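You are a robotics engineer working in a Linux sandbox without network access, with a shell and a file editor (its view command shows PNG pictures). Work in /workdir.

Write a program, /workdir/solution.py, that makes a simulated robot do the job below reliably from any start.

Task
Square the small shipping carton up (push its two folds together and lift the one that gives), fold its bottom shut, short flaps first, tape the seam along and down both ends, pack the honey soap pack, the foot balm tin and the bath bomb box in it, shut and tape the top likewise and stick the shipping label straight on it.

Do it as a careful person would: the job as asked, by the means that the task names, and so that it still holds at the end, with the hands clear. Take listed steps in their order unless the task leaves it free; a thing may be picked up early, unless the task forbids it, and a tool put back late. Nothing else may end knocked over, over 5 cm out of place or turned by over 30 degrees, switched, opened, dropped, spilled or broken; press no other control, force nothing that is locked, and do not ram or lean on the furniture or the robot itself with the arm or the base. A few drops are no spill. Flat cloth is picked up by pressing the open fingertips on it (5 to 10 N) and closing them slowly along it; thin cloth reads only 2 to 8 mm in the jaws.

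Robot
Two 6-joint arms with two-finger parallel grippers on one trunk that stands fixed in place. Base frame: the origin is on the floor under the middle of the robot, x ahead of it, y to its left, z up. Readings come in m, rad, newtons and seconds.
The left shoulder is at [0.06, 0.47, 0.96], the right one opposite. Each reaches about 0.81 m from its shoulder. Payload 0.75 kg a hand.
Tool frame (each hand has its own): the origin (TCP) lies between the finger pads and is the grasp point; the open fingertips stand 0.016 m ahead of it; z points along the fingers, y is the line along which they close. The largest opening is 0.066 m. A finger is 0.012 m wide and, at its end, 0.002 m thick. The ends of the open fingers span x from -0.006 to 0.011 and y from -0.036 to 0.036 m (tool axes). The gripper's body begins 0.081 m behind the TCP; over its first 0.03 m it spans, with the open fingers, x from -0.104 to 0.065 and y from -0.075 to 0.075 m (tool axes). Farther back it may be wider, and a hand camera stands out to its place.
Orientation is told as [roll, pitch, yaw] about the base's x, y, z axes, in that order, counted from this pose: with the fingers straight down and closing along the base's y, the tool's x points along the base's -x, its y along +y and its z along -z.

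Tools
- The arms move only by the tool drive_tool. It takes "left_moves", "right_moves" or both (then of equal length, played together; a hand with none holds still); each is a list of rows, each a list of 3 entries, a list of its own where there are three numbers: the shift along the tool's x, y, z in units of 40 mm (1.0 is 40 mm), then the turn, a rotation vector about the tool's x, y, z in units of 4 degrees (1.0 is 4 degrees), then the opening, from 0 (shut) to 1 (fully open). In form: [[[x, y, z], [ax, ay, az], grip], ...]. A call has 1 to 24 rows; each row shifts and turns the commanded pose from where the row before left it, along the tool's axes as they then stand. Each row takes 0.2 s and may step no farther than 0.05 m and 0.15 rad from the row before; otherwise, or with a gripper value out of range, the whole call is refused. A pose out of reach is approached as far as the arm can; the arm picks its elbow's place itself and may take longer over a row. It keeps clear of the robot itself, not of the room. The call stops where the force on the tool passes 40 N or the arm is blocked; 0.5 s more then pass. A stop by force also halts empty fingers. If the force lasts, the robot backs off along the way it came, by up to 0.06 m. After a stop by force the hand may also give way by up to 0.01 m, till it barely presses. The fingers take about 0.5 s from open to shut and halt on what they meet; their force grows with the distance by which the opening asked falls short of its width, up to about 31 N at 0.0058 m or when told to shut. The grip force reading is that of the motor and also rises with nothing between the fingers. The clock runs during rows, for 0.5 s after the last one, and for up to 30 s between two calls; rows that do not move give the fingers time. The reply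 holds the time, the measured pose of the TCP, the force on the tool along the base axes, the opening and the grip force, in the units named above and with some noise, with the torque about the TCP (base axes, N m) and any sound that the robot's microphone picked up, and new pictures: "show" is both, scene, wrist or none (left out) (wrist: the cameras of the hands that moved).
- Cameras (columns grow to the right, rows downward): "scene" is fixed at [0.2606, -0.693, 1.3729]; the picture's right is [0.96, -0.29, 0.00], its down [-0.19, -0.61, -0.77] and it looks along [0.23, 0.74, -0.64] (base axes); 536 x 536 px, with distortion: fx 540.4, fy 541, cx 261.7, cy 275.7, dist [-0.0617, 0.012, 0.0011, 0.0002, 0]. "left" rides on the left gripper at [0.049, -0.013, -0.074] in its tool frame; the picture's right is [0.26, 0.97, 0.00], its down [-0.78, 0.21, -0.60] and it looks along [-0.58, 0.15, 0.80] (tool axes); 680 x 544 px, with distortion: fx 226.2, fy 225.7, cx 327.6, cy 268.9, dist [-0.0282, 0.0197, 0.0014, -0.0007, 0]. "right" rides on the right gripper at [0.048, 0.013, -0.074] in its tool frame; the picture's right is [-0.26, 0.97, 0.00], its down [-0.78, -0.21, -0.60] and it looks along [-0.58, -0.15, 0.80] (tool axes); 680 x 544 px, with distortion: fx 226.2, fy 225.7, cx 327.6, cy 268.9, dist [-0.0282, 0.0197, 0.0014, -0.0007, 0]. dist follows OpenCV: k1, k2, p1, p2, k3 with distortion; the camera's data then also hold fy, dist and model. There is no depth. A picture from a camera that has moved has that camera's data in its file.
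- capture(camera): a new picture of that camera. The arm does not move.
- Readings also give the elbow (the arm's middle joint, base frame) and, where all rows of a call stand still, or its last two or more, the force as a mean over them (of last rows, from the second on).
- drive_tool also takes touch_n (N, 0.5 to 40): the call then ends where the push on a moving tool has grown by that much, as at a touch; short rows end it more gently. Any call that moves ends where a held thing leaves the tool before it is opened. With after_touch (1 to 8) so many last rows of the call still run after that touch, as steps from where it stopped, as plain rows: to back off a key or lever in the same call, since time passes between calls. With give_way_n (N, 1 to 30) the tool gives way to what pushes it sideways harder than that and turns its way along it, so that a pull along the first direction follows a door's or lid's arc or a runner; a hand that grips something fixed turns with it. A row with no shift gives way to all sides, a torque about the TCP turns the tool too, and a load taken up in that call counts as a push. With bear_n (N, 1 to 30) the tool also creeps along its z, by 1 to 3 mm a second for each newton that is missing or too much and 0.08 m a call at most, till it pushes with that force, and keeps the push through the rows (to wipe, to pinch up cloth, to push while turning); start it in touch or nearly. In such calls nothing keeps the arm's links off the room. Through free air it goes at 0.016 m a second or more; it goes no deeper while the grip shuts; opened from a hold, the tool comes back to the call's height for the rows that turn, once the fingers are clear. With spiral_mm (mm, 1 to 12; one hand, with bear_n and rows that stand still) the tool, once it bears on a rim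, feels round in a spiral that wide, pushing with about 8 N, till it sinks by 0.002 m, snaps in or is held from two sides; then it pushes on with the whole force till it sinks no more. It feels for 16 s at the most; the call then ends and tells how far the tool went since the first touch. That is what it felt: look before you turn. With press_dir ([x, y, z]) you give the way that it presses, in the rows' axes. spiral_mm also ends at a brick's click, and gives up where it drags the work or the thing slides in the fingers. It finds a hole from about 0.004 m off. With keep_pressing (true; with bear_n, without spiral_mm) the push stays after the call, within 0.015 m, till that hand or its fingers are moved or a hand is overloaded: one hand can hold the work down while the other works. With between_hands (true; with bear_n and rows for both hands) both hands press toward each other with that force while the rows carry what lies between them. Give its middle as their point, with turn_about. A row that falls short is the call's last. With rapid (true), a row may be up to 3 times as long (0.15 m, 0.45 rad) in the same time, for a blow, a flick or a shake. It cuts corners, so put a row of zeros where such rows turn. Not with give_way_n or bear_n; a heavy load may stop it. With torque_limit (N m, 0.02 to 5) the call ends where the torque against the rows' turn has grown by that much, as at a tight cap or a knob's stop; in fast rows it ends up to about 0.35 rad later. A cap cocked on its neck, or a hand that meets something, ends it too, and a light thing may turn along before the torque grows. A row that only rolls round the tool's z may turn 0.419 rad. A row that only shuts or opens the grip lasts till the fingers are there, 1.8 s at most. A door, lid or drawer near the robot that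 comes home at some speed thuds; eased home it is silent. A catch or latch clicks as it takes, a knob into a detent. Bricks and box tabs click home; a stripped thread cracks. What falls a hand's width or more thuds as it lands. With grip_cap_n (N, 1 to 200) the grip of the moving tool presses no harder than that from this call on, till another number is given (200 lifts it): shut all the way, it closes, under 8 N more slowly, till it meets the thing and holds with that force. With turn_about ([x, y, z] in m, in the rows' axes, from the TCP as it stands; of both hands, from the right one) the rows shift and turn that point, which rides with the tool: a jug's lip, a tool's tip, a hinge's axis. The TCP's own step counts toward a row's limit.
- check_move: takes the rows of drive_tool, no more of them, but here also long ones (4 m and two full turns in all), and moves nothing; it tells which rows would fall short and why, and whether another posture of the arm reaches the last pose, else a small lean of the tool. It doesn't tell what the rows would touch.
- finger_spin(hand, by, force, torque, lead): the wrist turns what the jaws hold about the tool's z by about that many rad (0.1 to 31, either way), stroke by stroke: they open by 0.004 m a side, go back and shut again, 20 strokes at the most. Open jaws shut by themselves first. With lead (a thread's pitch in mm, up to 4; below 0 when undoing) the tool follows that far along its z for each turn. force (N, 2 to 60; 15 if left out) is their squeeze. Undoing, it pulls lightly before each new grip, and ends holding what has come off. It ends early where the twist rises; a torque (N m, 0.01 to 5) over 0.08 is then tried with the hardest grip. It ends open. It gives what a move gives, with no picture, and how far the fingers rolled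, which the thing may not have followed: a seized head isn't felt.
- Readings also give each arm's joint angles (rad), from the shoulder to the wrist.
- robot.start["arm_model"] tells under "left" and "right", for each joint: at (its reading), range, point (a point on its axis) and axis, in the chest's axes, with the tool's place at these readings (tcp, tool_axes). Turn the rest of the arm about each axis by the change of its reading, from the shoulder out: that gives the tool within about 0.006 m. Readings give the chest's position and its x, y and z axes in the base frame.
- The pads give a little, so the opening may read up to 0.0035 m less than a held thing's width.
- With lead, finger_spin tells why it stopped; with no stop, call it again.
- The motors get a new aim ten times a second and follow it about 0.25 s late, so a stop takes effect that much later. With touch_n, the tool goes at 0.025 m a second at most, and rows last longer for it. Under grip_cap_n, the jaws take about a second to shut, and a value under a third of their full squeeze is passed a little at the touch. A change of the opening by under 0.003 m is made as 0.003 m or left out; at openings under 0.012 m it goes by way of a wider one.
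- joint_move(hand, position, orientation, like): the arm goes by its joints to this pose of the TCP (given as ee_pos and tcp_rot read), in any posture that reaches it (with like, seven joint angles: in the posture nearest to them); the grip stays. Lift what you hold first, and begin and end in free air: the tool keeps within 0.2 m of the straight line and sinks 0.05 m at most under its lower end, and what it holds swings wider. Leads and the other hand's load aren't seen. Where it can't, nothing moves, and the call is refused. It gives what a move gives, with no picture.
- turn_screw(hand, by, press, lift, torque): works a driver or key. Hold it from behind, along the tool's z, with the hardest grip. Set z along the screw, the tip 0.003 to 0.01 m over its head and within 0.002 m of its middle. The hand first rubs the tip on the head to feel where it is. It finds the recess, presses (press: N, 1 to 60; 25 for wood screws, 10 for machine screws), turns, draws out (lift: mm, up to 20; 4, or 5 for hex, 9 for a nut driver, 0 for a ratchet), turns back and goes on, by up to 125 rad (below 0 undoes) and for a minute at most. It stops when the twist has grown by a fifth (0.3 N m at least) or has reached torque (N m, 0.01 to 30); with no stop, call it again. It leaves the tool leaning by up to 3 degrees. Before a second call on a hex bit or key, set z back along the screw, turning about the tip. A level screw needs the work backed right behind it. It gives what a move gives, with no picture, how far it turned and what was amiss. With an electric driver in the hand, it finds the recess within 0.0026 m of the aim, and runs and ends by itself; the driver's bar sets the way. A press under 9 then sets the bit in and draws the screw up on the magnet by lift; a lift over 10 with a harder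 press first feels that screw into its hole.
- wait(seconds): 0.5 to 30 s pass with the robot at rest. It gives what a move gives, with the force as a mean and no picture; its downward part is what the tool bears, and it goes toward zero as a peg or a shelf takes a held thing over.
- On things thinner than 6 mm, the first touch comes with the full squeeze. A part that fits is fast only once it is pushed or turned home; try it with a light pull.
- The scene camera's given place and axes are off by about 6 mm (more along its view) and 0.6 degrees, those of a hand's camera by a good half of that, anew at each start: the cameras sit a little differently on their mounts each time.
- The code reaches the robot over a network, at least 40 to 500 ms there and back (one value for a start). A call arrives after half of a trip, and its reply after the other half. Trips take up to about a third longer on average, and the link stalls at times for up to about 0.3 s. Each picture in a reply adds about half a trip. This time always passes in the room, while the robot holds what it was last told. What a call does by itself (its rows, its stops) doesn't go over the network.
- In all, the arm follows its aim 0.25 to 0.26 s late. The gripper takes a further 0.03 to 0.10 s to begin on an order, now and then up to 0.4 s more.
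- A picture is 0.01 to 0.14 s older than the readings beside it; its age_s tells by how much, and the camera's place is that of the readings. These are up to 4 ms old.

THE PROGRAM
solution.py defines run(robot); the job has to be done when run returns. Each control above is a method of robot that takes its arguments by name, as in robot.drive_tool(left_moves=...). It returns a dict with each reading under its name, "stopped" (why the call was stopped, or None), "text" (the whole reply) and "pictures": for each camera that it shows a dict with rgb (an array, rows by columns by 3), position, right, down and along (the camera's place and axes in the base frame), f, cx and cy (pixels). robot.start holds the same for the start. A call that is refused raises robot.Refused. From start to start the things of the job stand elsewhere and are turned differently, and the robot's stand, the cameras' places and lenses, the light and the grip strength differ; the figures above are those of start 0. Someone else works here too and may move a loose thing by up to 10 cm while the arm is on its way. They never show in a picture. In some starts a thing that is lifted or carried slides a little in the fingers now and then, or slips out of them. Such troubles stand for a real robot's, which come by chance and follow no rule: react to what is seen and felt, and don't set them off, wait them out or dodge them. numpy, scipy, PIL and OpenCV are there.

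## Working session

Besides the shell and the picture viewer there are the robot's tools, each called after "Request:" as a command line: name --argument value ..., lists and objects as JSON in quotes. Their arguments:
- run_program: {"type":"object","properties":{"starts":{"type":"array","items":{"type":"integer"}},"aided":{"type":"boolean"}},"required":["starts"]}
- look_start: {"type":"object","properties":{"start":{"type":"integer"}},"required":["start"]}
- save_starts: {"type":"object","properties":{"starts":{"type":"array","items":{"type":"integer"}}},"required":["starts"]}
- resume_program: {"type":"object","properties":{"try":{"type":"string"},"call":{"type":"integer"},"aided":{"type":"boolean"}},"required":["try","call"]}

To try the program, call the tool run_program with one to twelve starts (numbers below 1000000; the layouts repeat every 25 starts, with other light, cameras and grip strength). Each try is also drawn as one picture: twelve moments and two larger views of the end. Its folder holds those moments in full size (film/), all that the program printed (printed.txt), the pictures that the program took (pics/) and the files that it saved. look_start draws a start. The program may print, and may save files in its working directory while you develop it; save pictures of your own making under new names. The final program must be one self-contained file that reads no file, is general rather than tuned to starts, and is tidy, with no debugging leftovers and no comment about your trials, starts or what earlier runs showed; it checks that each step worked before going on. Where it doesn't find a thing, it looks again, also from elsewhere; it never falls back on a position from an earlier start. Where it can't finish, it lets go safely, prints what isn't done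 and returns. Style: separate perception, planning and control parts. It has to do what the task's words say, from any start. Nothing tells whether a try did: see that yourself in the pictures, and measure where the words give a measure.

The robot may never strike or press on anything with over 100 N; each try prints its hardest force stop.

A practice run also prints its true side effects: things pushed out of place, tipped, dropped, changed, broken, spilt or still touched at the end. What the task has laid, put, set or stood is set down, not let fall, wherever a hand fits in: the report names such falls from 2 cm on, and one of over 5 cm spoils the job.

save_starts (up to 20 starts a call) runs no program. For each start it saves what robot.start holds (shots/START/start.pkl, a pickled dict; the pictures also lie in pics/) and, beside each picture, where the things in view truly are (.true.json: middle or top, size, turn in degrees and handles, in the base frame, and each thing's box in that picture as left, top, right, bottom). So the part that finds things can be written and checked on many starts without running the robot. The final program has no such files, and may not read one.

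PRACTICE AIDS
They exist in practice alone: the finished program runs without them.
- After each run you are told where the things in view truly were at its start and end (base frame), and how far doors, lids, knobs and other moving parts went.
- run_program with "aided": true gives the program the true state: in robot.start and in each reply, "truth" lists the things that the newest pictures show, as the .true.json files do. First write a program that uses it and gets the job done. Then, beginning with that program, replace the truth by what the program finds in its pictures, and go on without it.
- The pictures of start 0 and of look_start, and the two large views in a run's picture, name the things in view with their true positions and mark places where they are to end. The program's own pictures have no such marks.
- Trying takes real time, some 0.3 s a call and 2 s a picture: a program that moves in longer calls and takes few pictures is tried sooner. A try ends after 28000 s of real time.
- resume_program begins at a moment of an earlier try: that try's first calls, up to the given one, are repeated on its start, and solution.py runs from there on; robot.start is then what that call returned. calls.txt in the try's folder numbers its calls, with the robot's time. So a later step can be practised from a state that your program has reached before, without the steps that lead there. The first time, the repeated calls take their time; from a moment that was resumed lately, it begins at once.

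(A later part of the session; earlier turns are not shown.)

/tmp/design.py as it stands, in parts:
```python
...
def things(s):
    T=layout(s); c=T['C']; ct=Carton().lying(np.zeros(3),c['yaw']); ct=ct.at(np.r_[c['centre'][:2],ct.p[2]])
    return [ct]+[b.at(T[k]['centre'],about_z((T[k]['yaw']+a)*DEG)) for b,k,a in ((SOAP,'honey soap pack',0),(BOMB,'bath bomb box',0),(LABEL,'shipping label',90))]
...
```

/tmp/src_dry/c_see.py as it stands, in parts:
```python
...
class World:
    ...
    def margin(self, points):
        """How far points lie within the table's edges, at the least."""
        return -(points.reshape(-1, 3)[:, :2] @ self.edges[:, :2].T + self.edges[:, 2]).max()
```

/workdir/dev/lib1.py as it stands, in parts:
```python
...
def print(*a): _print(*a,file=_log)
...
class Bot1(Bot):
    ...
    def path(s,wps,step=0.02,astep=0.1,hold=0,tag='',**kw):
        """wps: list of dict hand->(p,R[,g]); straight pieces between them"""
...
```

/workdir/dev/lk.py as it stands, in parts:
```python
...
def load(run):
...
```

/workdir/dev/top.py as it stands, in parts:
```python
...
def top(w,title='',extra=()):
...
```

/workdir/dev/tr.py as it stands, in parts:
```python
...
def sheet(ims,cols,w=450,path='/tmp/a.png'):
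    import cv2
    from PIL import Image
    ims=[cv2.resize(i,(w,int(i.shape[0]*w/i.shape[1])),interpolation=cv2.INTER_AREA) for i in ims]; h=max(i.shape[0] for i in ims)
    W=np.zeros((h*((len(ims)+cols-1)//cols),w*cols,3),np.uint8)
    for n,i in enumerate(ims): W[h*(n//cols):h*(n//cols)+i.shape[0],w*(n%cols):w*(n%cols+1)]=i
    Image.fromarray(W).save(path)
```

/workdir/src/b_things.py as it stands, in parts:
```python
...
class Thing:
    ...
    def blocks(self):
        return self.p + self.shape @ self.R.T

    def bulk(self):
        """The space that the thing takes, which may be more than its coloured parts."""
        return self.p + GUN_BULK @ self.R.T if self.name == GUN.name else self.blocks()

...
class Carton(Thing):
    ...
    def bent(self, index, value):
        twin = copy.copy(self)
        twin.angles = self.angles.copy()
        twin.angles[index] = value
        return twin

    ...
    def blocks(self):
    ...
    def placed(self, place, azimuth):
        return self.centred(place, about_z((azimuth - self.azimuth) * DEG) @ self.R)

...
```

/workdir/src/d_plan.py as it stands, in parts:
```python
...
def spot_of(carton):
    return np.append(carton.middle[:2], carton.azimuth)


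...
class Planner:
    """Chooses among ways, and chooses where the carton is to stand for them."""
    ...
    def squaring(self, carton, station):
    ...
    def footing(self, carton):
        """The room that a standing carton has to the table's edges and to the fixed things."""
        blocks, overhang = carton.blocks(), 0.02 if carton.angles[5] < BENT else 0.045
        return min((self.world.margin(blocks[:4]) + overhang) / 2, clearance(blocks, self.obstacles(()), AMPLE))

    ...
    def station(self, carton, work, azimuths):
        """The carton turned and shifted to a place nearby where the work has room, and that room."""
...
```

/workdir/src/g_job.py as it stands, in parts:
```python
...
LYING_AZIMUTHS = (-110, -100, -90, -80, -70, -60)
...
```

```bash
cd /workdir && cat src/f_work.py
```

```text
from e_ctl import *

# ======================================================================
# Seeing, planning and moving together: the means that all steps share
# ======================================================================

UNSEEN = np.array([box((172, 1000), (-1000, 1000), (700, 850)), box((600, 1000), (-800, 300), (700, 1020))])
CAMERAS = ("scene",) + HANDS
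FOLDING_AZIMUTHS = (-25, -35, -45, -55, -65, -75, -85)
PACKING_AZIMUTHS = (-15, -30, -45, -60, -75, -90)


class Worker:
    """Keeps track of the things, of what the hands hold (in tool axes) and of which hands must not be moved."""

    def __init__(self, robot):
        self.control, self.world, self.plan = Control(robot), World(), None
        self.arm = self.control.arm
        self.held, self.way_back, self.busy, self.unparked = {}, {}, set(), set(GOODS_NAMES)
        self.folding_station = self.packing_station = self.views = None
        self.outcomes = ()

    @property
    def carton(self):
        return self.world.carton

    def note(self, thing):
        self.world.things[thing.name] = thing
        return thing

    def arm_space(self, hand):
        """The blocks of an arm and of what it holds."""
        load = self.held[hand].carried(ORIGIN, self.arm[hand].now).bulk() if hand in self.held else NOTHING
        return np.concatenate([self.arm[hand].blocks(), load])

    def on_table(self):
        away = {LABEL.name} | {thing.name for thing in self.held.values()}
        return np.concatenate([thing.bulk() for name, thing in self.world.things.items() if name not in away])

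    def travel(self, hand, q):
        """Swing an arm through free air to a posture; the other arm gives way if it is idle."""
        arm, other = self.arm[hand], OTHER[hand]
        held = self.held[hand].bulk() if hand in self.held else NOTHING
        if other not in self.busy and clearance(sweep(arm.linkage, q, q, OPEN, held), self.arm_space(other)) < 0.015:
            self.rest(other)
        room = [UNSEEN, TRUNK[:1]] if self.plan is None else [TABLE_TOP, self.plan.fixed, self.on_table()]
        for posture in route(arm.linkage, arm.aim, q, arm.pose.width, np.concatenate(room + [self.arm_space(other)]), held):
            self.control.swing(hand, posture)

    def rest(self, *hands):
        for hand in hands:
            if np.abs(self.arm[hand].aim - REST).max() > 0.01:
                self.travel(hand, REST)

    def look(self, *cameras):
        self.control.wait(0.5)
        arms = np.concatenate([arm.blocks() for arm in self.arm.values()])
        return [self.world.view(arms, camera, *self.control.picture(camera)) for camera in cameras]

    def looks_around(self, hands):
        """Views from one survey posture after another."""
        for q in SURVEY:
            for hand in hands:
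                self.travel(hand, q)
                yield from self.look(hand)
                self.rest(hand) if self.plan else None

    def survey(self):
        """Look at the table from many sides, to correct the arms and cameras and to find everything."""
        self.rest(*HANDS)
        views = self.look(*CAMERAS)
        for hand in HANDS:
            views += self.looks_around([hand])
            self.rest(hand)
        missing = self.world.survey(views)
        if missing:
            raise Failed("not found: " + ", ".join(missing))
        self.plan = Planner(self.world)
        for hand in HANDS:
            self.arm[hand].calibrate(self.plan.linkage[hand])
        self.choose_stations()

    def choose_stations(self):
        """Where the carton is to stand for its short flaps and for packing, once the goods are out of the way."""
        cleared = copy.copy(self.world)
        cleared.things = {name: thing for name, thing in self.world.things.items() if name not in GOODS_NAMES}
        plan, tube = Planner(cleared), Carton().bent(0, 90).standing(np.array([0.39, -0.02]), -50)
        self.folding_station = plan.station(tube, plan.short_flaps, FOLDING_AZIMUTHS)[0]
        open_box = self.folding_station.folded(range(4), 90).upended().folded([RIGHT, LEFT], SPLAYED)
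        self.packing_station = plan.station(open_box.placed(self.folding_station.middle, -50), plan.packing, PACKING_AZIMUTHS)[0]

    def watch(self, point):
        """Views of a point from the scene camera and from both hands, the idle ones brought up to it."""
        for hand in HANDS:
            if hand not in self.busy and hand not in self.held:
                stroke = self.plan.watch(hand, point, np.concatenate([self.on_table(), self.arm_space(OTHER[hand])]))
                if stroke.room > 0:
                    self.begin(stroke, settle=False)
        return self.look(*CAMERAS)

    def find(self, *guesses):
        """A thing that is expected in one of these states, looked for from more and more places."""
        views = self.watch(self.note(guesses[0]).middle)
        more = self.looks_around([hand for hand in HANDS if hand not in self.busy and hand not in self.held])
        while (found := locate(guesses, views)) is None:
            added = list(itertools.islice(more, 2))
            if not added:
                raise Failed(f"the {guesses[0].name} is not to be found")
            views += added
        self.views = views
        return self.note(found)

    def find_carton(self):
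        self.find(*self.outcomes, self.carton)
        self.outcomes = ()

    @contextlib.contextmanager
    def changing(self, *outcomes):
        """Work that should leave the carton in one of these states, the likeliest first; a look tells in which."""
        self.outcomes = outcomes
        yield
        self.find_carton()

    def begin(self, stroke, settle=True):
        """Bring the hands to where a stroke and its partner begin."""
        if stroke.way is None:
            raise Failed("the work is out of reach")
        if stroke.partner is not None and stroke.partner.hand not in self.busy:
            self.begin(stroke.partner)
            if stroke.partner.partner is not None:
                return
        hand, arm, start = stroke.hand, self.arm[stroke.hand], stroke.way[0]
        if np.abs(arm.aim - stroke.postures[0]).max() > 0.15 or not arm.known:
            self.travel(hand, stroke.postures[0])
        self.control.follow(**{hand: start.but(width=arm.pose.width if hand in self.held else None)})
        if settle:
            self.control.settle(hand)

    def make_way(self, stroke):
        """Get an idle arm out of the space that a stroke needs."""
        if stroke.room <= 0:
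            raise Failed("the work is out of reach")
        self.rest(*(hand for hand in HANDS if hand not in stroke.hands | self.busy
                    and clearance(self.arm_space(hand), stroke.swept) < 0.025))

    def ready(self, name, planning):
        """Bring the hands to the start of a stroke on a thing, and correct the stroke by a look from there."""
        for _ in range(4):
            thing = self.world.things[name]
            stroke = planning(thing)
            self.make_way(stroke)
            self.begin(stroke)
            seen = confirm(thing, self.look(*CAMERAS))
            if seen is None:
                self.find(*thing.lies())
            elif (stroke := planning(self.note(seen))).room > 0:
                self.begin(stroke)
                return stroke
        raise Failed(f"the {name} does not stay in reach")

    def follow(self, stroke, part, **options):
        """Take a hand along a part of its stroke, and its partner along the same part."""
        self.control.follow(**{one.hand: one.way[part] for one in (stroke, stroke.partner) if one}, **options)

    def take(self, name, planning):
        """Grip one of the goods and lift it; the stroke that goes on from there."""
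        stroke = self.ready(name, planning)
        hand, (_, grip, lifted) = stroke.hand, stroke.way[:3]
        self.control.follow(step=0.01, **{hand: grip})
        self.control.grip(**{hand: 0.0})
        self.check_grip(hand, lifted.width - 0.004)
        self.held[hand], self.way_back[hand] = stroke.places[0].carried(grip, ORIGIN), stroke
        self.arm[hand].load = GOODS_WEIGHT, np.zeros(3)
        return stroke

    def check_grip(self, hand, width):
        if abs(self.arm[hand].width - width) > 0.007:
            raise Failed(f"the {hand} hand does not hold what it should")

    def let_go(self, hand, width):
        self.control.grip(**{hand: width})
        self.held.pop(hand, None)
        self.arm[hand].load = None

    def put_back(self, hand):
        """Lower what a hand holds onto the place that it was taken from."""
        arm, stroke = self.arm[hand], self.way_back[hand]
        above, grip, high = stroke.way[:3]
        self.travel(hand, stroke.postures[2])
        self.control.settle(hand)
        self.control.follow(**{hand: grip.toward(high, 0.5).but(width=0.0)})
        arm.load = min(arm.load, GUN_HALF_LIFTED, key=lambda load: load[0])
        self.control.follow(step=0.008, **{hand: grip.but(0.004 * Z, 0.0)})
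        arm.load = None
        self.let_go(hand, grip.width)
        self.control.follow(**{hand: above.but(0.04 * Z)})

    def move_good(self, name, planning):
        stroke = self.take(name, planning)
        hand, way = stroke.hand, stroke.way
        self.control.follow(**{hand: [pose.but(width=0.0) for pose in way[2:-2]]})
        self.check_grip(hand, way[-1].width - 0.004)
        self.control.settle(hand)
        self.control.follow(step=0.01, **{hand: way[-2].but(width=0.0)})
        self.let_go(hand, way[-1].width + 0.003)
        self.control.follow(**{hand: way[-1].but(width=way[-1].width + 0.003)})
        return self.note(stroke.places[-1])

    def parking(self, good):
        return self.plan.parking(good, self.packing_station, self.unparked)

    def parked(self, good):
        """Whether one of the goods lies beside the carton's stations, where it can be packed from."""
        station = self.packing_station
        return (good.p[1] > station.middle[1] + 0.18
                and self.plan.packing_in(good, station, self.plan.arrangement(station), self.unparked).room > ENOUGH / 2)

    def park(self, name):
        """Put one of the goods aside on the table."""
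        for _ in range(3):
            if self.parked(self.find(*self.move_good(name, self.parking).resting().lies())):
                return

    def clear_table(self):
        """Put the goods aside, the leftmost first, unless they lie as well where they are."""
        for good in sorted((thing for name, thing in self.world.things.items() if name in GOODS_NAMES), key=lambda one: -one.p[1]):
            stroke = self.parking(good)
            if stroke.room > 0 and not (self.parked(good) and np.linalg.norm(good.p[:2] - ASIDE) <
                                        np.linalg.norm(stroke.places[-1].p[:2] - ASIDE) + 0.04):
                self.park(good.name)
            self.unparked.discard(good.name)

    def pinch(self, *strokes):
        """Close the hands on the flaps that they stand over."""
        self.control.follow(step=0.01, **{stroke.hand: stroke.way[1] for stroke in strokes})
        self.control.grip(**{stroke.hand: 0.0 for stroke in strokes})

    def lug(self, stroke):
        """Move the carton, or its flaps, by one pinch or by two."""
        strokes = [one for one in (stroke, stroke.partner) if one]
        self.pinch(*strokes)
        self.control.follow(step=0.012, angle=0.06, hold=2,
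                            **{one.hand: [pose.but(width=0.0) for pose in one.way[2:-1]] for one in strokes})
        self.control.grip(**{one.hand: PINCH_OPENING for one in strokes})
        self.follow(stroke, -1)

    def drag(self, stroke):
        hand, way = stroke.hand, stroke.way
        self.control.follow(step=0.01, **{hand: way[1]})
        found = self.control.press(**{hand: -7 * Z})[hand]
        pull = 3 * (way[-2].p - way[1].p) / max(0.02, np.linalg.norm(way[-2].p - way[1].p))
        self.control.follow(step=0.01, **{hand: [pose.but(found, push=pull - 7 * Z) for pose in way[2:-1]]})
        self.control.follow(**{hand: self.arm[hand].now.but(0.05 * Z, 0.0)})

    def clamp(self, stroke):
        """Move the shut carton between the two hands."""
        self.follow(stroke, slice(1, 3), step=0.008, hold=2)
        self.follow(stroke, slice(3, -2), step=0.012, angle=0.07, hold=1)
        self.follow(stroke, slice(-2, None), step=0.01)

    def bring(self, work, azimuths, goal=None):
        """Move the carton until a piece of work can be done where it is, by way of a goal if one is given."""
        for attempt in range(9):
            room = self.plan.room_for(self.carton, work)
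            arrived = goal is not None and apart(spot_of(self.carton), spot_of(goal)) < 0.012
            if room > (0.0 if arrived or attempt > 4 else ENOUGH):
                return
            if goal is None or arrived:
                goal, most = self.plan.station(self.carton, work, azimuths)
                if most <= max(room + 0.002, 0.0):
                    break
            stroke = self.ready("carton", lambda carton: self.plan.moving(carton, carton.placed(goal.middle, goal.azimuth)))
            with self.changing(stroke.places[-1]):
                (self.drag if self.carton.flat else self.clamp if self.carton.shut else self.lug)(stroke)
        if self.plan.room_for(self.carton, work) <= 0:
            raise Failed("the carton cannot be brought into reach")
```

```bash
cd /workdir && cat src/d_ways.py
```

```text
from c_see import *

# ======================================================================
# Planning: the ways of the hands for each piece of work
#
# A way is a list of poses that begins in free air. Where a piece of work
# can be done in several ways, they come in the order of preference.
# ======================================================================

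PINCH_OPENING = 0.036
FRICTION_RADIUS = 0.15
GUN_HANG = 51.2 * DEG
GUN_GRIP = np.array([-0.195, 0.032, -0.007])
ROLLER_IN_HAND = np.array([0.164, 0.032, 0.119])
ROLLER_RADIUS = 0.012
GUN_HANDLE = 0.02
TURNING_AXIS = -0.028
LABEL_ASIDE = 0.032
LABEL_DROOP = 13 * DEG
LABEL_HANG = 33
CREASE_FORCE = (6.0, 6.0, 4.5, 4.5)


def ramp(value, *points):
    """Piecewise linear through (value, result) points."""
    return np.interp(value, *zip(*points))


def steps(first, last, size):
    return np.linspace(first, last, 1 + max(1, int(np.ceil(abs(last - first) / size))))


def carry(thing, goal, lift, flip=np.zeros(3)):
    """A thing's places as it is lifted, turned by flip about its own axes, and set down at the goal."""
    yaw = azimuth_of((goal.R @ (thing.R @ turn(flip)).T)[:, 0]) * DEG
    shift = goal.middle - thing.middle
    size = max(np.linalg.norm(shift) / 0.06, abs(yaw) / 0.3, np.linalg.norm(flip) / 0.3, 1)
    aloft = [thing.centred(thing.middle + f * shift, about_z(f * yaw) @ thing.R @ turn(f * flip)) for f in steps(0, 1, 1 / size)]
    return [thing] + [place.resting(TABLE + lift) for place in aloft[:-1] + [goal]] + [goal]


def holding(grip, places):
    """The poses of a hand that keeps its grip on a thing through its places."""
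    return [grip.carried(places[0], place) for place in places]


def bracing(pose, way):
    """The poses of a hand that stays where it is and takes up the level pushes of the other hand's way."""
    return [pose.but(push=pose.push - other.push * (1, 1, 0)) for other in way]


def watch_ways(hand, point):
    """Where a hand's camera has a point in the part of its picture that the fingers leave free."""
    toward = azimuth_of(point - SHOULDER[hand])
    for distance, elevation, swerve in itertools.product((0.22, 0.3, 0.38), (58, 45, 72, 30), (0, 25, -25)):
        yield [Pose(point, aim(toward + SIDE[hand] * swerve, elevation), OPEN).back(distance)]


def twins(good):
    """The good with its axes turned in each way that leaves its shape as it is."""
    return [good.at(good.p, good.R @ about_z(a * DEG)) for a in range(0, 360, good.symmetry or 30)]


def grip_on(good, tilt):
    """A grip across the top of one of the goods, along its y, with the wrist tilted toward its x."""
    R = good.R @ axes(-np.sin(tilt * DEG) * X - np.cos(tilt * DEG) * Z, X)
    return tip_at(good.p + (good.shape[..., 2].max() - 0.015) * good.R[:, 2], R, np.ptp(good.shape[..., 1]) + 0.004)


def transfer_way(grip, places):
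    """Come from above, take a thing through its places, and leave upward."""
    way = holding(grip, places)
    return [grip.but(0.06 * Z, OPEN), grip.but(width=OPEN)] + way[1:] + [way[-2].but(0.02 * Z)]


def slots(carton, good, arrangement):
    """Places for one of the goods in the carton, out of the short flaps' sweep, and the grips that fit in there.

    The hand leans toward the carton's middle, both across and along the seam.
    """
    end, side = arrangement
    for along, across in {SOAP.name: ((-0.03, -0.027), (-0.03, 0.027)), TIN.name: ((0.03, -0.033 * side),),
                          BOMB.name: ((0.028, 0.033 * side),)}[good.name]:
        R = carton.R @ about_y((-8 if end * along > 0 else 4) * DEG) @ about_z(-np.sign(across) * 90 * DEG)
        goal = good.centred(carton.middle + carton.R @ (end * along, across, 0), R).resting(TABLE + 2 * CARD + 0.006)
        yield goal, grip_on(goal, 20)


def drag_ways(places, pin):
    """Slide the flat carton under the shut fingertips, pressed on a point that is counted from its middle."""
    points = [np.append((place.middle + place.R @ pin)[:2], TABLE + 2 * CARD + 0.002) for place in places]
    for yaw in (0, 90, -90, 180):
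        way = [tip_at(point, aim(yaw, 90), 0.0) for point in points]
        yield [way[0].but(0.05 * Z)] + way + [way[-1].but(0.05 * Z)]


def trailing_places(carton, pin, yaw):
    """The flat carton's places as it swings round behind a point that is dragged sideways."""
    pivot = carton.middle - carton.R @ pin * FRICTION_RADIUS ** 2 / (pin @ pin)
    return [carton.carried(Pose(pivot, np.eye(3)), Pose(pivot, about_z(a * DEG))) for a in steps(0, yaw, 6)]


def stop_pose(carton, elevation):
    """The left fingertips on the table, against the lying carton's near fold."""
    c, s = np.cos(elevation * DEG), np.sin(elevation * DEG)
    point = carton.p - (LENGTH / 2 + CARD * np.sin(carton.fold * DEG) + 0.011 * s) * carton.R[:, 0]
    return tip_at(np.append(point[:2], TABLE + 0.006 * c), aim(carton.azimuth, elevation), OPEN, -4 * Z)


def stop_way(carton):
    outside = stop_pose(carton, 70 if carton.fold < 45 else 45).but(-0.005 * carton.R[:, 0], push=(0, 0, 0))
    return [outside.but(0.035 * Z), outside]


def stop_leaving_way(carton):
    """The stop at the upright near wall, and its way out from under that wall before it leans over."""
    stop, seam = stop_pose(carton.bent(0, 90), 45), carton.R[:, 0]
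    return [stop, stop.but(-0.015 * seam + 0.03 * Z, push=(0, 0, 0)), stop.but(-0.12 * seam + 0.16 * Z, push=(0, 0, 0))]


def far_fold(carton, fold):
    """Where the far and the left wall of the lying carton meet when it is opened to an angle."""
    return carton.p + carton.R @ (LENGTH / 2 * X + WIDTH * heading(fold))


def opening_way(carton, most=0.0):
    """Push the far fold toward the near one and lift it, so that the creases give and it stays a little open.

    The fingertips' leading corners meet the fold between its two layers, where the push has most leverage.
    """
    seam, R = carton.R[:, 0], aim(carton.azimuth + 180, 58)

    def pose(fold, force):
        return tip_at(far_fold(carton, fold) + 0.0035 * seam - 0.004 * Z, R, OPEN, -force * seam)

    outside, leaving = pose(2, 0).but(0.012 * seam), pose(22, 0).but(0.025 * seam)
    return ([outside.but(0.035 * Z), outside.but(-0.001 * Z), outside, pose(2, 2)]
            + [pose(a, most * ramp(a, (20, 1), (60, 0.62))) for a in (2, 5, 10, 20, 30, 45, 60)]
            + [pose(45, 7), pose(30, 4), pose(24, 2), leaving])


def straddle_pose(carton, fold, push=(0, 0)):
    """The right hand astride the far fold, one finger on the far wall and one on the left wall."""
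    seam = carton.R[:, 0]
    place = far_fold(carton, fold) - ramp(fold, (70, 0.03), (92, 0.022), (135, 0.002)) * seam + 0.007 * Z
    return Pose(place, aim(carton.azimuth + 180, 70, 90), OPEN, -push[0] * seam - push[1] * Z)


def bending_ways(carton):
    """The three parts of opening the carton wide: half way, to square, and beyond so that it comes back square."""
    seam, start = carton.R[:, 0], min(carton.fold, 85)
    beside = straddle_pose(carton, start).but(0.02 * seam + 0.003 * Z)
    half = [beside.but(0.04 * Z), beside] + [straddle_pose(carton, a, (4, 0)) for a in steps(start, max(start, 50), 10)]
    square = [straddle_pose(carton, a, (5, ramp(a, (80, 0), (92, 10)))) for a in steps(max(start, 50), 92, 10)]
    beyond = [straddle_pose(carton, a, (ramp(a, (92, 5), (105, 1), (135, 4)), ramp(a, (100, 20), (115, 8), (137, 13))))
              for a in steps(92, 137, 8)]
    back = [straddle_pose(carton, a).but(0.004 * Z) for a in (135, 120, 105)]
    return half, square, beyond + back + [back[-1].but(0.05 * Z)]


def pinch_ways(carton, side, places=(0.0,), tilts=(0, 20, -20, 35, -35)):
    """Onto a flap's free edge, at a place along its hinge."""
    hinge, along, _ = carton.hinge(side)
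    outward, _ = carton.flap_axes(side, carton.flap(side))
    for tilt, place, facing in itertools.product(np.array(tilts) * DEG, places, (1, -1)):
        R = axes(np.sin(tilt) * along - np.cos(tilt) * outward, facing * along)
        grip = Pose(hinge + 0.06 * outward + place * along, R, PINCH_OPENING)
        yield [grip.but(0.04 * outward), grip]


def lugging_way(pinch, places):
    """Pinch a flap and take the carton through its places by it."""
    return pinch[:1] + holding(pinch[1], places) + [pinch[0].carried(places[0], places[-1])]


def shaping_ways(shapes, side):
    """Pinch a flap and keep hold of it while the carton goes through these shapes."""
    for ways in zip(*(pinch_ways(shape, side) for shape in shapes)):
        yield ways[0][:1] + [way[1] for way in ways] + ways[-1][:1]


def corner_ways(places, hand, elevations, height, force):
    """The open fingertips astride an upright corner, so that two hands hold the shut carton along its diagonal."""
    side = SIDE[hand]
    point = side * ((LENGTH / 2 + CARD) * X - (WIDTH / 2 + CARD) * Y + OPEN / 2 * heading(125)) + height * Z

    def pose(place, elevation, facing, gap=0.0):
        ahead, tips = side * place.R @ heading(145), facing * place.R @ heading(55)
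        down = np.tan(elevation * DEG) * (tips * tips[2] - Z)
        return tip_at(place.middle + place.R @ point - (gap + 0.008 * np.sin(np.arctan(np.linalg.norm(down)))) * ahead,
                      axes(ahead + down, cross(tips, ahead + down)), OPEN, (gap == 0) * force * side * place.R @ heading(162))

    for how in itertools.product(elevations, (1, -1)):
        first, last = ([pose(place, *how, 0.04).but(0.04 * Z), pose(place, *how, 0.008)] for place in (places[0], places[-1]))
        yield first + [pose(place, *how) for place in places] + last[::-1]


def turning_places(carton, sense):
    """The carton's places as it is lifted off its open flaps, turned over about its diagonal and set down."""
    axis = Pose(carton.middle + TURNING_AXIS * Z, np.eye(3))
    places = [carton.carried(axis, Pose(np.append(axis.p[:2], TABLE + 0.18), turn(sense * a * carton.R @ heading(145))))
              for a in steps(0, np.pi, 0.3)]
    return [carton] + places + [places[-1].resting(TABLE + 0.002)]


def finger_on_flap(carton, side, angle, radius, elevation, lean, facing):
    """A fingertip just over a flap's outer face. The hand comes from outside and leans along the hinge."""
    hinge, along, out = carton.hinge(side)
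    outward, face = carton.flap_axes(side, angle)
    ahead = -np.cos(elevation * DEG) * out - np.sin(elevation * DEG) * Z
    R = axes(np.cos(lean * DEG) * ahead - np.sin(lean * DEG) * along, facing * along)
    return tip_at(hinge + radius * outward + 0.003 * face, R), R[:, 1] * np.sign(-R[:, 1] @ out)


def creasing_push(carton, side, angle):
    """The push that folds a flap on to an angle."""
    return -ramp(angle - carton.flap(side), (0, 0), (15, CREASE_FORCE[side])) * carton.flap_axes(side, angle)[1]


def hook_way(carton, side):
    """Bend a short flap far into the carton, so that it stays level. The outer finger's pad does not slide on the card
    and so keeps the carton square. The hand leans to the right, for which its tips keep to the left."""
    facing, way = 1 if side == NEAR else -1, []
    for a in steps(min(carton.flap(side), 80) - 12, 162, 15):
        pose, inward = finger_on_flap(carton, side, a, ramp(a, (30, 0.062), (90, 0.052), (162, 0.049)),
                                      ramp(a, (0, 70), (45, 75), (90, 85), (135, 88), (160, 98)), 32 * facing, facing)
        way.append(pose.but(0.015 * inward + 0.048 * carton.across, 0.03, creasing_push(carton, side, a)))
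    return [way[0].back(0.03)] + way


def fork_pose(carton, side, place, width, *finger):
    pose, inward = finger_on_flap(carton, side, *finger)
    return pose.but(place * carton.R[:, 0] - width / 2 * inward, width)


def fork_ways(carton, side, place):
    """Fold a long flap down with the upper finger; the lower one ends against the wall."""
    out = carton.wall(side)[2]
    for lean, facing in itertools.product((0, 20, -20, 35, -35), (1, -1)):
        way = [fork_pose(carton, side, place, ramp(a, (-30, 0.03), (20, OPEN)), a, ramp(a, (20, 0.062), (50, 0.049), (90, 0.047)),
                         ramp(a, (-45, 25), (0, 40), (20, 50)), lean, facing).but(push=creasing_push(carton, side, a))
               for a in steps(min(carton.flap(side), 60) - 15, 90, 13)]
        yield [way[0].but(0.01 * out + 0.02 * Z)] + way + [way[-1].but(-0.003 * out)]


def steady_ways(carton):
    """Hold the shut carton by its left top edge, clear of the tape."""
    out = carton.wall(LEFT)[2]
    for lean, place, facing in itertools.product((0, 20, 35), (0.04, 0.0), (1, -1)):
        pose = fork_pose(carton, LEFT, place, 0.045, 90, 0.032, 48, lean, facing)
        yield [pose.but(0.02 * out + 0.04 * Z), pose.but(0.01 * out + 0.02 * Z), pose]


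def hold_ways(carton):
    """Close both long flaps with one finger on each, near the end where the tape arrives last."""
    seam = carton.R[:, 0]
    for lean, facing in itertools.product((0.0, 0.15, 0.3), (-1, 1)):
        way = [tip_at(seam_point(carton, -0.07, 0, 0.064 * np.cos(a * DEG)),
                      axes(ramp(a, (50, lean + 0.3), (80, lean)) * seam - Z, facing * seam),
                      min(OPEN, 2 * (0.079 - 0.064 * np.sin(a * DEG)))) for a in steps(45, 90, 10)]
        yield [way[0].back(0.04)] + way


def gun_ways(gun):
    """Onto the lying gun's handle from above, and up until the gun hangs free."""
    for swerve in (0, 6, -6, 12, -12):
        grip = Pose(gun.p + gun.R @ GUN_GRIP, axes(-Z, gun.R @ heading(swerve)), 0.046)
        yield [grip.but(0.07 * Z), grip, grip.but(0.26 * Z)]


def gun_in_hand():
    """The tape gun in tool axes, as it hangs from a hand that took it from above."""
    nose = np.array([np.sin(GUN_HANG), 0, np.cos(GUN_HANG)])
    return GUN_FROM_AHEAD.at(ROLLER_IN_HAND, np.stack([nose, -Y, cross(nose, -Y)], 1))


def tape_ways(carton, gun):
    """The legs of a taping stroke for a gun given in tool axes: up the far wall, along the top, down the near wall.

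    Each leg is the way up to where the roller is just off the card, and the way over which it rolls.
    """
    seam, end = carton.R[:, 0], LENGTH / 2 + CARD + ROLLER_RADIUS

    def roller(along, up, lean, push=(0, 0)):
        c, s = np.cos(lean * DEG), np.sin(lean * DEG)
        nose, roll = s * seam - c * Z, c * seam + s * Z
        R = np.stack([nose, roll, cross(nose, roll)], 1) @ gun.R.T
        return Pose(seam_point(carton, along, 0, up) - R @ gun.p, R, 0.0, push[0] * seam + push[1] * Z)

    far = ([roller(end + 0.015, 0.06, -5).but(-0.03 * carton.across), roller(end + 0.022, -0.02, -8), roller(end + 0.012, -0.063, -10)],
           [roller(end, up, -10, (-force, 0)) for up, force in ((-0.063, 6.5), (-0.012, 6.5), (-0.003, 4))])
    top = ([roller(end + 0.003, 0.022, -8), roller(0.106, 0.024, -6), roller(0.106, 0.017, -5)],
           [roller(along, ROLLER_RADIUS, lean, (0, -8)) for along, lean in ((0.106, -5), (0.055, 0), (-0.005, 8), (-0.055, 10), (-0.107, 10))])
    near = ([roller(-0.107, 0.022, 35), roller(-end - 0.012, 0.022, 50), roller(-end - 0.012, -0.006, 53)],
            [roller(-end, up, 53, (6.5, 0)) for up in (-0.006, -0.065)])
    return far, top, near, ([roller(-0.15, -0.065, 40), roller(-0.18, -0.03, 25), roller(-0.19, 0.04, 10)], [])


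def peeling_ways(label):
    """Onto the label's free end, and up and over the feeder so that it peels off."""
    ahead = label.R[:, 0]
    for swerve, elevation, roll in itertools.product((0, -20, -35, 20), (20, 30), (-90, 90)):
        R = aim(azimuth_of(ahead), elevation, roll)
        grip = Pose(label.p - 0.055 * ahead + 0.005 * Z, R @ about_y(swerve * DEG * np.sign(R[2, 1])), 0.024)
        yield ([grip.but(-0.035 * ahead + 0.04 * Z), grip.but(-0.03 * ahead + 0.012 * Z), grip]
               + [grip.but(x * ahead + z * Z) for x, z in ((0.002, 0.015), (0.012, 0.04), (0.025, 0.07), (0.025, 0.1), (0, 0.15))])


def label_in_hand(label, grip):
    """The peeled label in tool axes: it stands out from between the pads, and droops."""
    R = label.R @ about_y(np.arccos(abs(grip.R[2, 1])) + LABEL_DROOP)
    return label.at(grip.p + 0.055 * R[:, 0], R).carried(grip, ORIGIN)


def label_place(carton):
    """The label as it is to lie on the carton: along the seam, on the left flap."""
    return LABEL.at(seam_point(carton, 0, LABEL_ASIDE), carton.R)


def laying_way(carton, label):
    """Touch down with the far end of a label given in tool axes, lower the held end round it, and draw the fingers out."""
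    seam, end = carton.R[:, 0], label_place(carton).p + 0.057 * carton.R[:, 0]
    R = carton.R @ about_y(LABEL_HANG * DEG) @ label.R.T
    arc = [Pose(end + 0.111 * (np.sin(a * DEG) * Z - np.cos(a * DEG) * seam) + 0.002 * Z, R, 0.0) for a in steps(LABEL_HANG, 6, 9)]
    loose = arc[-1].but(0.004 * Z, 0.012)
    return [arc[0].but(0.04 * Z)] + arc + [loose, loose.but(-0.04 * seam + 0.006 * Z), loose.but(-0.05 * seam + 0.07 * Z)]


def dabbing_ways(carton, places):
    """The shut fingertips over places along the label, and down on each."""
    label = label_place(carton)
    for elevation, swerve, roll in itertools.product((60, 48), (20, 0, 40), (0, 180, 90, -90)):
        R = aim(carton.azimuth + 90 + swerve, elevation, roll)
        spots = [tip_at(label.p + label.R @ (along, across, 0.003), R, 0.0) for along, across in places]
        yield [spots[0].but(0.05 * Z)] + [spot.but(lift * Z) for spot in spots for lift in (0.014, 0.0, 0.014)]
```

```bash
cd /workdir && export OMP_NUM_THREADS=1 && cat dev/top.py | head -50; cat > /tmp/l10.py <<'E'
import sys; sys.path.insert(0,'/workdir/dev')
from why import *
from g_job import *
import pickle
W,arr,S,Pk=pickle.load(open('/tmp/w10.pkl','rb'))
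P=Planner(W); c=W.carton
print(spot_of(c), c.flat)
for n,t in W.things.items(): print(n,(t.p*100).round())
print('leaflet',(W.leaflet.p*100).round(), 'edge',-W.margin(np.array([0.0,-0.1,0])))
def rooms(c): return [round(P.footing(c)*1e3)]+[round(s.room*1e3) for s in P.squaring(c,S)]
print(rooms(c))
import time; t=time.time()
g,room=P.station(c,lambda c:P.squaring(c,S),LYING_AZIMUTHS); print(spot_of(g),room,rooms(g),time.time()-t)
E
python3 /tmp/l10.py; python3 dev/dry.py 10
```

```text
"""top view drawings"""
import sys; sys.path.insert(0,'/workdir/dev')
from worlds import *
K=420
def px(p): return np.stack([(0.55-p[...,1])*K,(0.95-p[...,0])*K],-1)
def draw(im,blocks,col,fill=False):
    for b in blocks:
        h=cv2.convexHull(px(b).astype(np.int32))
        cv2.fillConvexPoly(im,h,col) if fill else cv2.polylines(im,[h],True,col,1)
def top(w,title='',extra=()):
    im=np.full((int(0.85*K),int(1.3*K),3),255,np.uint8)
    yy,xx=np.meshgrid(0.55-np.arange(im.shape[1])/K,0.95-np.arange(im.shape[0])/K)
    im[(np.stack([xx,yy],-1)@w.edges[:,:2].T+w.edges[:,2]).max(-1)<0]=(215,235,215)
    draw(im,TRUNK,(90,90,90),True)
    for h in HANDS: cv2.circle(im,tuple(px(SHOULDER[h]).astype(int).tolist()),int(0.6*K),(170,170,170),1)
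    draw(im,w.leaflet.blocks(),(230,200,200),True); pass
    for n,t in w.things.items():
        if n=='carton': draw(im,t.blocks(),(150,100,40))
        else: draw(im,t.bulk(),{'h':(230,200,0),'b':(160,60,200),'f':(0,160,80),'l':(250,250,250),'t':(40,80,220)}[n[0]] if n!='feeder' else (60,60,60),True)
    for b,c in extra: draw(im,b,c)
    cv2.putText(im,title,(5,20),0,0.7,(0,0,0),2)
    return im
if __name__=='__main__':
    sheet([top(world(s),str(s)) for s in range(25)],5,380)
[  0.365  -0.283 -77.   ] True
carton [ 35. -21.  74.]
honey soap pack [59. 32. 75.]
foot balm tin [39. 32. 76.]
bath bomb box [49. 32. 76.]
tape gun [ 57. -66.  77.]
label [50.  5. 82.]
feeder [50.  5. 82.]
leaflet [ 68. -28.  74.] edge 0.17999999999999997
[12, -16, 1, -1, -1000, -1000]
[  0.325  -0.035 -96.   ] -0.006724714638852087 [-3, 12, 12, -7, 6, 4] 19.130364179611206
10 FAIL square the carton up: the carton cannot be brought into reach bring:276<square_up:26 carton(37,-28,-77) cpu 25 sim 119 S(36,-5,-45) P(34,-2,-46) | ba(49,32) ho(59,32) fo(37,5) fo(39,32) |
```

```bash
cd /workdir && export OMP_NUM_THREADS=1 && cat > /tmp/l10b.py <<'E'
import sys; sys.path.insert(0,'/workdir/dev')
from why import *
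from g_job import *
import pickle
W,arr,S,Pk=pickle.load(open('/tmp/w10.pkl','rb'))
P=Planner(W); c=W.carton
g=c.placed(np.array([0.325,-0.035]),-96)
sheet([top(W,'10',[(g.blocks(),(0,0,255)),(g.bent(0,135).blocks(),(255,0,0))])],1,800)
def rooms(c):
    P.floor=-1
    return [round(P.footing(c)*1e3)]+[round(s.room*1e3) for s in P.squaring(c,S)]
for x,y,a in [(0.335,-0.035,-96),(0.345,-0.05,-96),(0.345,-0.07,-100),(0.35,-0.09,-90),(0.36,-0.11,-90),(0.36,-0.13,-90),(0.36,-0.11,-100),(0.36,-0.12,-80),(0.37,-0.14,-80),(0.36,-0.15,-70)]:
    print(x,y,a,rooms(c.placed(np.array([x,y]),a)))
E
python3 /tmp/l10b.py
```

```text
0.335 -0.035 -96 [-9, 12, 12, -13, -1, -1]
0.345 -0.05 -96 [-11, 12, 12, -25, -13, -13]
0.345 -0.07 -100 [-10, 12, 12, -41, -14, 2]
0.35 -0.09 -90 [-10, 12, 8, -39, -6, -1]
0.36 -0.11 -90 [-10, 10, 9, -31, -10, 0]
0.36 -0.13 -90 [-9, 6, 6, -32, 0, 8]
0.36 -0.11 -100 [-9, -12, -12, -59, 8, 8]
0.36 -0.12 -80 [-6, 12, -20, -23, 2, 8]
0.37 -0.14 -80 [-9, 12, -19, -27, -4, 8]
0.36 -0.15 -70 [12, 12, -45, -36, 2, -1]
```

View /tmp/a.png

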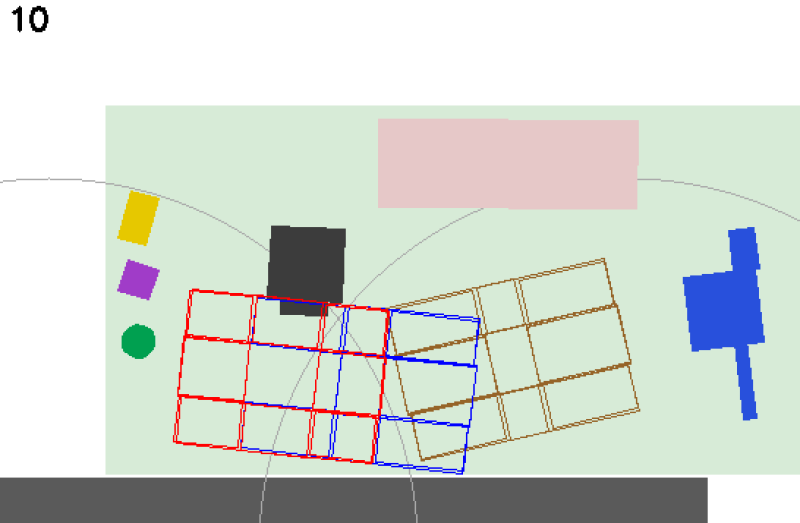

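```bash
cd /workdir && export OMP_NUM_THREADS=1 && cat > /tmp/l10b.py <<'E'
import sys; sys.path.insert(0,'/workdir/dev')
from why import *
from g_job import *
import pickle
W,arr,S,Pk=pickle.load(open('/tmp/w10.pkl','rb'))
P=Planner(W); c=W.carton
f=W.things['feeder']; print((f.bulk().min(1)*1e3).round(),(f.bulk().max(1)*1e3).round())
def rooms(c):
    P.floor=-1
    return [round(P.footing(c)*1e3)]+[round(s.room*1e3) for s in P.squaring(c,S)]
for x,y,a in itertools.product((0.305,0.315,0.325),(-0.12,-0.07,-0.02),(-90,-94)):
    print(x,y,a,rooms(c.placed(np.array([x,y]),a)))
E
python3 /tmp/l10b.py; grep -n "TRUNK\b" src/*.py | head; grep -n "FEEDER" src/b_things.py
```

```text
[[459. -11. 740.]
 [436.  12. 814.]] [[583. 115. 815.]
 [554.  94. 816.]]
0.305 -0.12 -90 [12, 12, 1, 3, -1000, -1000]
0.305 -0.12 -94 [12, 12, 7, -9, -1000, -1000]
0.305 -0.07 -90 [12, 12, 4, 3, -1000, -1000]
0.305 -0.07 -94 [12, 12, 9, -9, -1000, -1000]
0.305 -0.02 -90 [12, 12, 9, 3, -1000, -1000]
0.305 -0.02 -94 [12, 12, 12, -9, -1000, -1000]
0.315 -0.12 -90 [12, 12, 3, -6, -1000, -1000]
0.315 -0.12 -94 [8, 12, 8, -17, -1000, -1000]
0.315 -0.07 -90 [12, 12, 5, -3, -1000, -1000]
0.315 -0.07 -94 [11, 12, 10, -13, -1000, -1000]
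0.315 -0.02 -90 [12, 12, 9, -5, -1000, -1000]
0.315 -0.02 -94 [12, 12, 12, -9, -1000, -1000]
0.325 -0.12 -90 [7, 12, 4, -14, -1000, -1000]
0.325 -0.12 -94 [-2, 12, 10, -27, 1, -1000]
0.325 -0.07 -90 [7, 12, 6, -13, -1000, -1000]
0.325 -0.07 -94 [1, 12, 11, -23, 1, -1000]
0.325 -0.02 -90 [7, 12, 10, -15, -1000, -1000]
0.325 -0.02 -94 [4, 12, 12, -19, 1, -1000]
src/b_things.py:218:TRUNK = np.array([box((-200, 172), (-600, 600), (770, 835)), box((-60, 150), (380, 560), (835, 1000)),
src/d_plan.py:123:        self.fixed = np.concatenate([TRUNK, world.leaflet.blocks()])
src/d_plan.py:134:        return clearance(np.concatenate([body_blocks(Linkage(hand), q) for q in postures]), TRUNK) - self.wariness
src/d_plan.py:154:                if room > self.floor and clearance(bodies.reshape(-1, 8, 3), TRUNK) < 0.04:
src/f_work.py:46:        room = [UNSEEN, TRUNK[:1]] if self.plan is None else [TABLE_TOP, self.plan.fixed, self.on_table()]
200:FEEDER = Thing("feeder", (), [box((-33, 85), (-60, 60), (-75, 0)), box((-57, 57), (-38, 38), (-1, 1))])
```

```bash
cd /workdir && cat src/b_things.py
```

```text
from a_geo import *

# ======================================================================
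# The things of the job, as groups of blocks
# ======================================================================

TABLE = 0.74
CARD = 0.0035
LENGTH, WIDTH, FLAP = 0.22, 0.15, 0.076
RIGHT, LEFT, FAR, NEAR = range(4)
LEVEL, AJAR, BENT, SPLAYED = 81, 52, 35, -38
HINGE_HEIGHT = np.array([0.0505, 0.0505, 0.047, 0.047])
CORNER_SIGNS = np.array(list(itertools.product((-1.0, 1.0), repeat=3)))
BLOCK_EDGES = np.array([(a, a + bit) for a in range(8) for bit in (1, 2, 4) if not a & bit])


def block(centre, *halves):
    """The eight corners of a block with these half edges."""
    return centre + CORNER_SIGNS @ np.array(halves)


def box(x, y, z):
    """A block between these limits, given in mm."""
    low, high = np.array([x, y, z]).T / 1000
    return block((low + high) / 2, *np.diag(high - low) / 2)


def drum(x, y, radius, z):
    """An upright cylinder made of blocks, given in mm."""
    side = radius * np.tan(np.pi / 16)
    return [box((-radius, radius), (-side, side), z) @ about_z(k * np.pi / 8) + np.array([x, y, 0]) / 1000
            for k in range(8)]


class Thing:
    """A rigid thing with its place p and axes R."""

    def __init__(self, name, colours, shape, symmetry=360):
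        self.name, self.colours, self.shape, self.symmetry = name, colours, np.array(shape), symmetry
        self.p, self.R = np.zeros(3), np.eye(3)
        self.step_axes = np.eye(3)

    def blocks(self):
        return self.p + self.shape @ self.R.T

    def bulk(self):
        """The space that the thing takes, which may be more than its coloured parts."""
        return self.p + GUN_BULK @ self.R.T if self.name == GUN.name else self.blocks()

    def at(self, p, R=None):
        twin = copy.copy(self)
        twin.p, twin.R = np.array(p, float), self.R if R is None else R
        return twin

    def moved(self, step):
        return self.at(self.p + self.step_axes @ step[:3], turn(self.step_axes @ step[3:6]) @ self.R)

    def resting(self, level=TABLE):
        return self.at(self.p + (level - self.bulk()[..., 2].min()) * Z)

    def lies(self):
        """The ways in which the thing may lie after a fall: as it did, or else, a box of goods, on its side."""
        if self.name not in GOODS_NAMES or not self.symmetry:
            return [self]
        return [self, Thing(self.name, self.colours, self.shape[..., (0, 2, 1)], 180).at(self.p, self.R).resting()]

    def carried(self, start, end):
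        """The thing after the hand that holds it has gone from one pose to another."""
        pose = Pose(self.p, self.R).carried(start, end)
        return self.at(pose.p, pose.R)

    @property
    def middle(self):
        return self.p

    @property
    def top(self):
        return self.blocks()[..., 2].max()

    def centred(self, place, R=None):
        """The thing with its middle above a place of the table."""
        twin = self.at(self.p, R)
        return twin.at(twin.p + np.append(place[:2] - twin.middle[:2], 0))


class Carton(Thing):
    """Four walls and eight flaps. Its x runs along the seam, its z toward the flaps that are worked on.

    The angles, in degrees, are the fold between the right and the near wall (90: square), the upper
    flaps and the lower flaps (0: in line with their wall, 90: shut).
    """

    def __init__(self):
        super().__init__("carton", ("card", "tape"), [], 180)
        self.angles = np.array([2.0] + [0.0] * 8)

    def bent(self, index, value):
        twin = copy.copy(self)
        twin.angles = self.angles.copy()
        twin.angles[index] = value
        return twin

    def folded(self, side, angle):
        return self.bent(1 + np.asarray(side), angle)

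    def flap(self, side):
        return self.angles[1 + np.asarray(side)]

    def moved(self, step):
        return super().moved(step).bent(slice(None), self.angles + step[6:] / DEG)

    @property
    def fold(self):
        return self.angles[0]

    @property
    def flat(self):
        return self.fold < 10

    @property
    def shut(self):
        return self.angles[1:5].min() > BENT

    @property
    def across(self):
        return self.R @ heading(self.fold)

    @property
    def middle(self):
        return self.p + WIDTH / 2 * self.across

    def wall(self, side):
        """The middle of a wall's inner face, the wall's direction and its outward normal."""
        seam, across = self.R[:, 0], self.across
        place, along = ((-WIDTH * across, seam), (WIDTH * across, -seam),
                        (LENGTH * seam, across), (-LENGTH * seam, -across))[side]
        return self.middle + place / 2, along, cross(along, self.R[:, 2])

    def hinge(self, side):
        """The middle of an upper flap's hinge, the hinge's direction and the wall's outward normal."""
        place, along, out = self.wall(side)
        return place + out * CARD / 2 + HINGE_HEIGHT[side] * self.R[:, 2], along, out

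    def flap_axes(self, side, angle):
        """The direction from an upper flap's hinge to its edge, and the normal of its outer face."""
        out, up, a = self.wall(side)[2], self.R[:, 2], angle * DEG
        return np.cos(a) * up - np.sin(a) * out, np.sin(a) * up + np.cos(a) * out

    def blocks(self):
        found = np.empty((3, 4, 8, 3))
        for side in range(4):
            place, along, out = self.wall(side)
            place, half = place + out * CARD / 2, (LENGTH if side < FAR else WIDTH) / 2
            found[0, side] = block(place, along * half, self.R[:, 2] * HINGE_HEIGHT[side], out * CARD / 2)
            for row, up in ((1, self.R[:, 2]), (2, -self.R[:, 2])):
                a = self.angles[4 * row - 3 + side] * DEG
                way = np.cos(a) * up - np.sin(a) * out
                found[row, side] = block(place + HINGE_HEIGHT[side] * up + way * FLAP / 2, along * (half - CARD),
                                         way * FLAP / 2, cross(along, way) * CARD / 2)
        return found.reshape(12, 8, 3)

    def inside(self):
        return block(self.middle, LENGTH / 2 * self.R[:, 0], WIDTH / 2 * self.across, HINGE_HEIGHT[FAR] * self.R[:, 2])

    def lying(self, place, azimuth):
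        """The carton on its right wall, with the seam along an azimuth."""
        seam = heading(azimuth)
        return self.centred(place, np.stack([seam, Z, cross(seam, Z)], 1)).resting()

    def standing(self, place, azimuth):
        return self.centred(place, about_z(azimuth * DEG)).resting()

    def upended(self):
        """The square carton that lies on its worked flaps, told with the other flaps as the upper ones."""
        other = Carton().bent(slice(None), np.concatenate([[90], self.angles[5:], self.angles[1:5]]))
        return other.standing(self.middle, wrap(self.azimuth + 50, 180) - 50)

    def placed(self, place, azimuth):
        return self.centred(place, about_z((azimuth - self.azimuth) * DEG) @ self.R)

    @property
    def azimuth(self):
        return azimuth_of(self.R[:, 0])


def seam_point(carton, along=0.0, across=0.0, up=0.0):
    """A point counted from the middle of the shut flaps' outer face."""
    return carton.middle + carton.R @ np.array([along, across, HINGE_HEIGHT[RIGHT] + CARD / 2 + up])


SOAP = Thing("honey soap pack", ("yellow",), [box((-39, 39), (-24, 24), (-14, 13))], 180)
BOMB = Thing("bath bomb box", ("purple",), [box((-26, 26), (-26, 26), (-21, 21))], 90)
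TIN = Thing("foot balm tin", ("green", "white"), drum(0, 0, 26.5, (-15.5, 15.5)), 0)
GOODS = (SOAP, TIN, BOMB)
GOODS_NAMES = [good.name for good in GOODS]

# The label's x runs from its free end into the feeder.
LABEL = Thing("label", ("white",), [box((-57, 57), (-38, 38), (-0.1, 0.1))], 180)
LABEL_LEVEL = TABLE + 0.075
FEEDER = Thing("feeder", (), [box((-33, 85), (-60, 60), (-75, 0)), box((-57, 57), (-38, 38), (-1, 1))])

# The tape gun's origin is in its roller; x runs from the handle to the nose, y toward the tape roll.
HANDLE = box((-295, -168), (22, 42), (-14, 14))
STRIP = block(np.array([-0.036, 0.0385, 0.0]), 0.056 * heading(120), 0.0005 * heading(30), 0.024 * Z)
ROLL = Thing("tape gun", ("tape",), drum(0, 0, 52.5, (-24, 24)), 0)
ROLL_IN_GUN = np.array([-0.107, 0.059, 0.0])
GUN = Thing("tape gun", ("blue", "tape"), [HANDLE, *(ROLL.shape + ROLL_IN_GUN)])
GUN_FROM_AHEAD = Thing(GUN.name, GUN.colours, [*GUN.shape, STRIP, *drum(0, 0, 12, (-24, 24))])
GUN_BULK = np.array([HANDLE, box((-55, 12), (-12, 30), (-29, 29)), box((-175, -55), (-5, 112), (-29, 26))])

LEAFLET = Thing("leaflet", ("white", "card", "tape"),
                [block(np.array([0, 0, 0.1325]), 0.21 * Y, np.array([0.07, 0, 0.1325]), np.array([0.001, 0, -0.0005]))], 0)

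# The robot: a hand's body in tool axes, and the trunk with the arms' pedestals.
HAND_BODY = np.array([box((-22, 22), (-75, 75), (-90, -65)), box((40, 65), (-25, 25), (-88, -60)),
                      box((-108, -60), (-22, 22), (-125, -78)), box((-60, 40), (-20, 20), (-120, -80)),
                      box((-35, 35), (-35, 35), (-230, -90))])
TRUNK = np.array([box((-200, 172), (-600, 600), (770, 835)), box((-60, 150), (380, 560), (835, 1000)),
                  box((-60, 150), (-560, -380), (835, 1000))])
TABLE_TOP = np.array([box((0, 2000), (-2000, 2000), (0, 1000 * TABLE))])
FINGER = np.array([box((-28, 28), (0, 22), (-65, -30)), box((-19, 19), (0, 13), (-30, -5)),
                   box((-9, 11), (0, 6), (-5, 16))])
NOTHING = np.zeros((0, 8, 3))


def finger_blocks(pose, tips=True):
    finger = (FINGER if tips else FINGER[:2]) + pose.width / 2 * Y
    return pose.p + np.concatenate([finger, finger * (1, -1, 1)]) @ pose.R.T


def body_blocks(linkage, q):
    """The hand's body and the forearm."""
    points, lines, p, R = linkage.chain(q)
    forearm = block((points[2] + points[3]) / 2, (points[3] - points[2]) * 0.55, 0.035 * lines[1],
                    0.035 * cross(lines[1], lines[3]))
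    return np.concatenate([p + HAND_BODY @ R.T, forearm[None]])


def arm_blocks(linkage, q, width):
    return np.concatenate([body_blocks(linkage, q), finger_blocks(linkage.forward(q).but(width=width))])


def clearance(these, those, enough=0.05):
    """The least gap between two groups of blocks, below zero where they overlap."""
    rough = np.maximum(these.min(1)[:, None] - those.max(1), those.min(1) - these.max(1)[:, None]).max(2)
    i, j = np.nonzero(rough < enough)
    if not len(i):
        return enough
    a, b = these[i], those[j]
    edges = np.concatenate([a[:, (4, 2, 1)] - a[:, :1], b[:, (4, 2, 1)] - b[:, :1]], 1)
    normals = np.cross(*(edges[:, k] for k in np.triu_indices(6, 1)))
    apart = np.abs(normals @ (a.mean(1) - b.mean(1))[..., None])[..., 0] - np.abs(normals @ edges.swapaxes(1, 2)).sum(2) / 2
    apart = (apart - 1e-12) / (np.linalg.norm(normals, axis=2) + 1e-12)
    return min(enough, np.maximum(apart.max(1), rough[i, j]).min())
```

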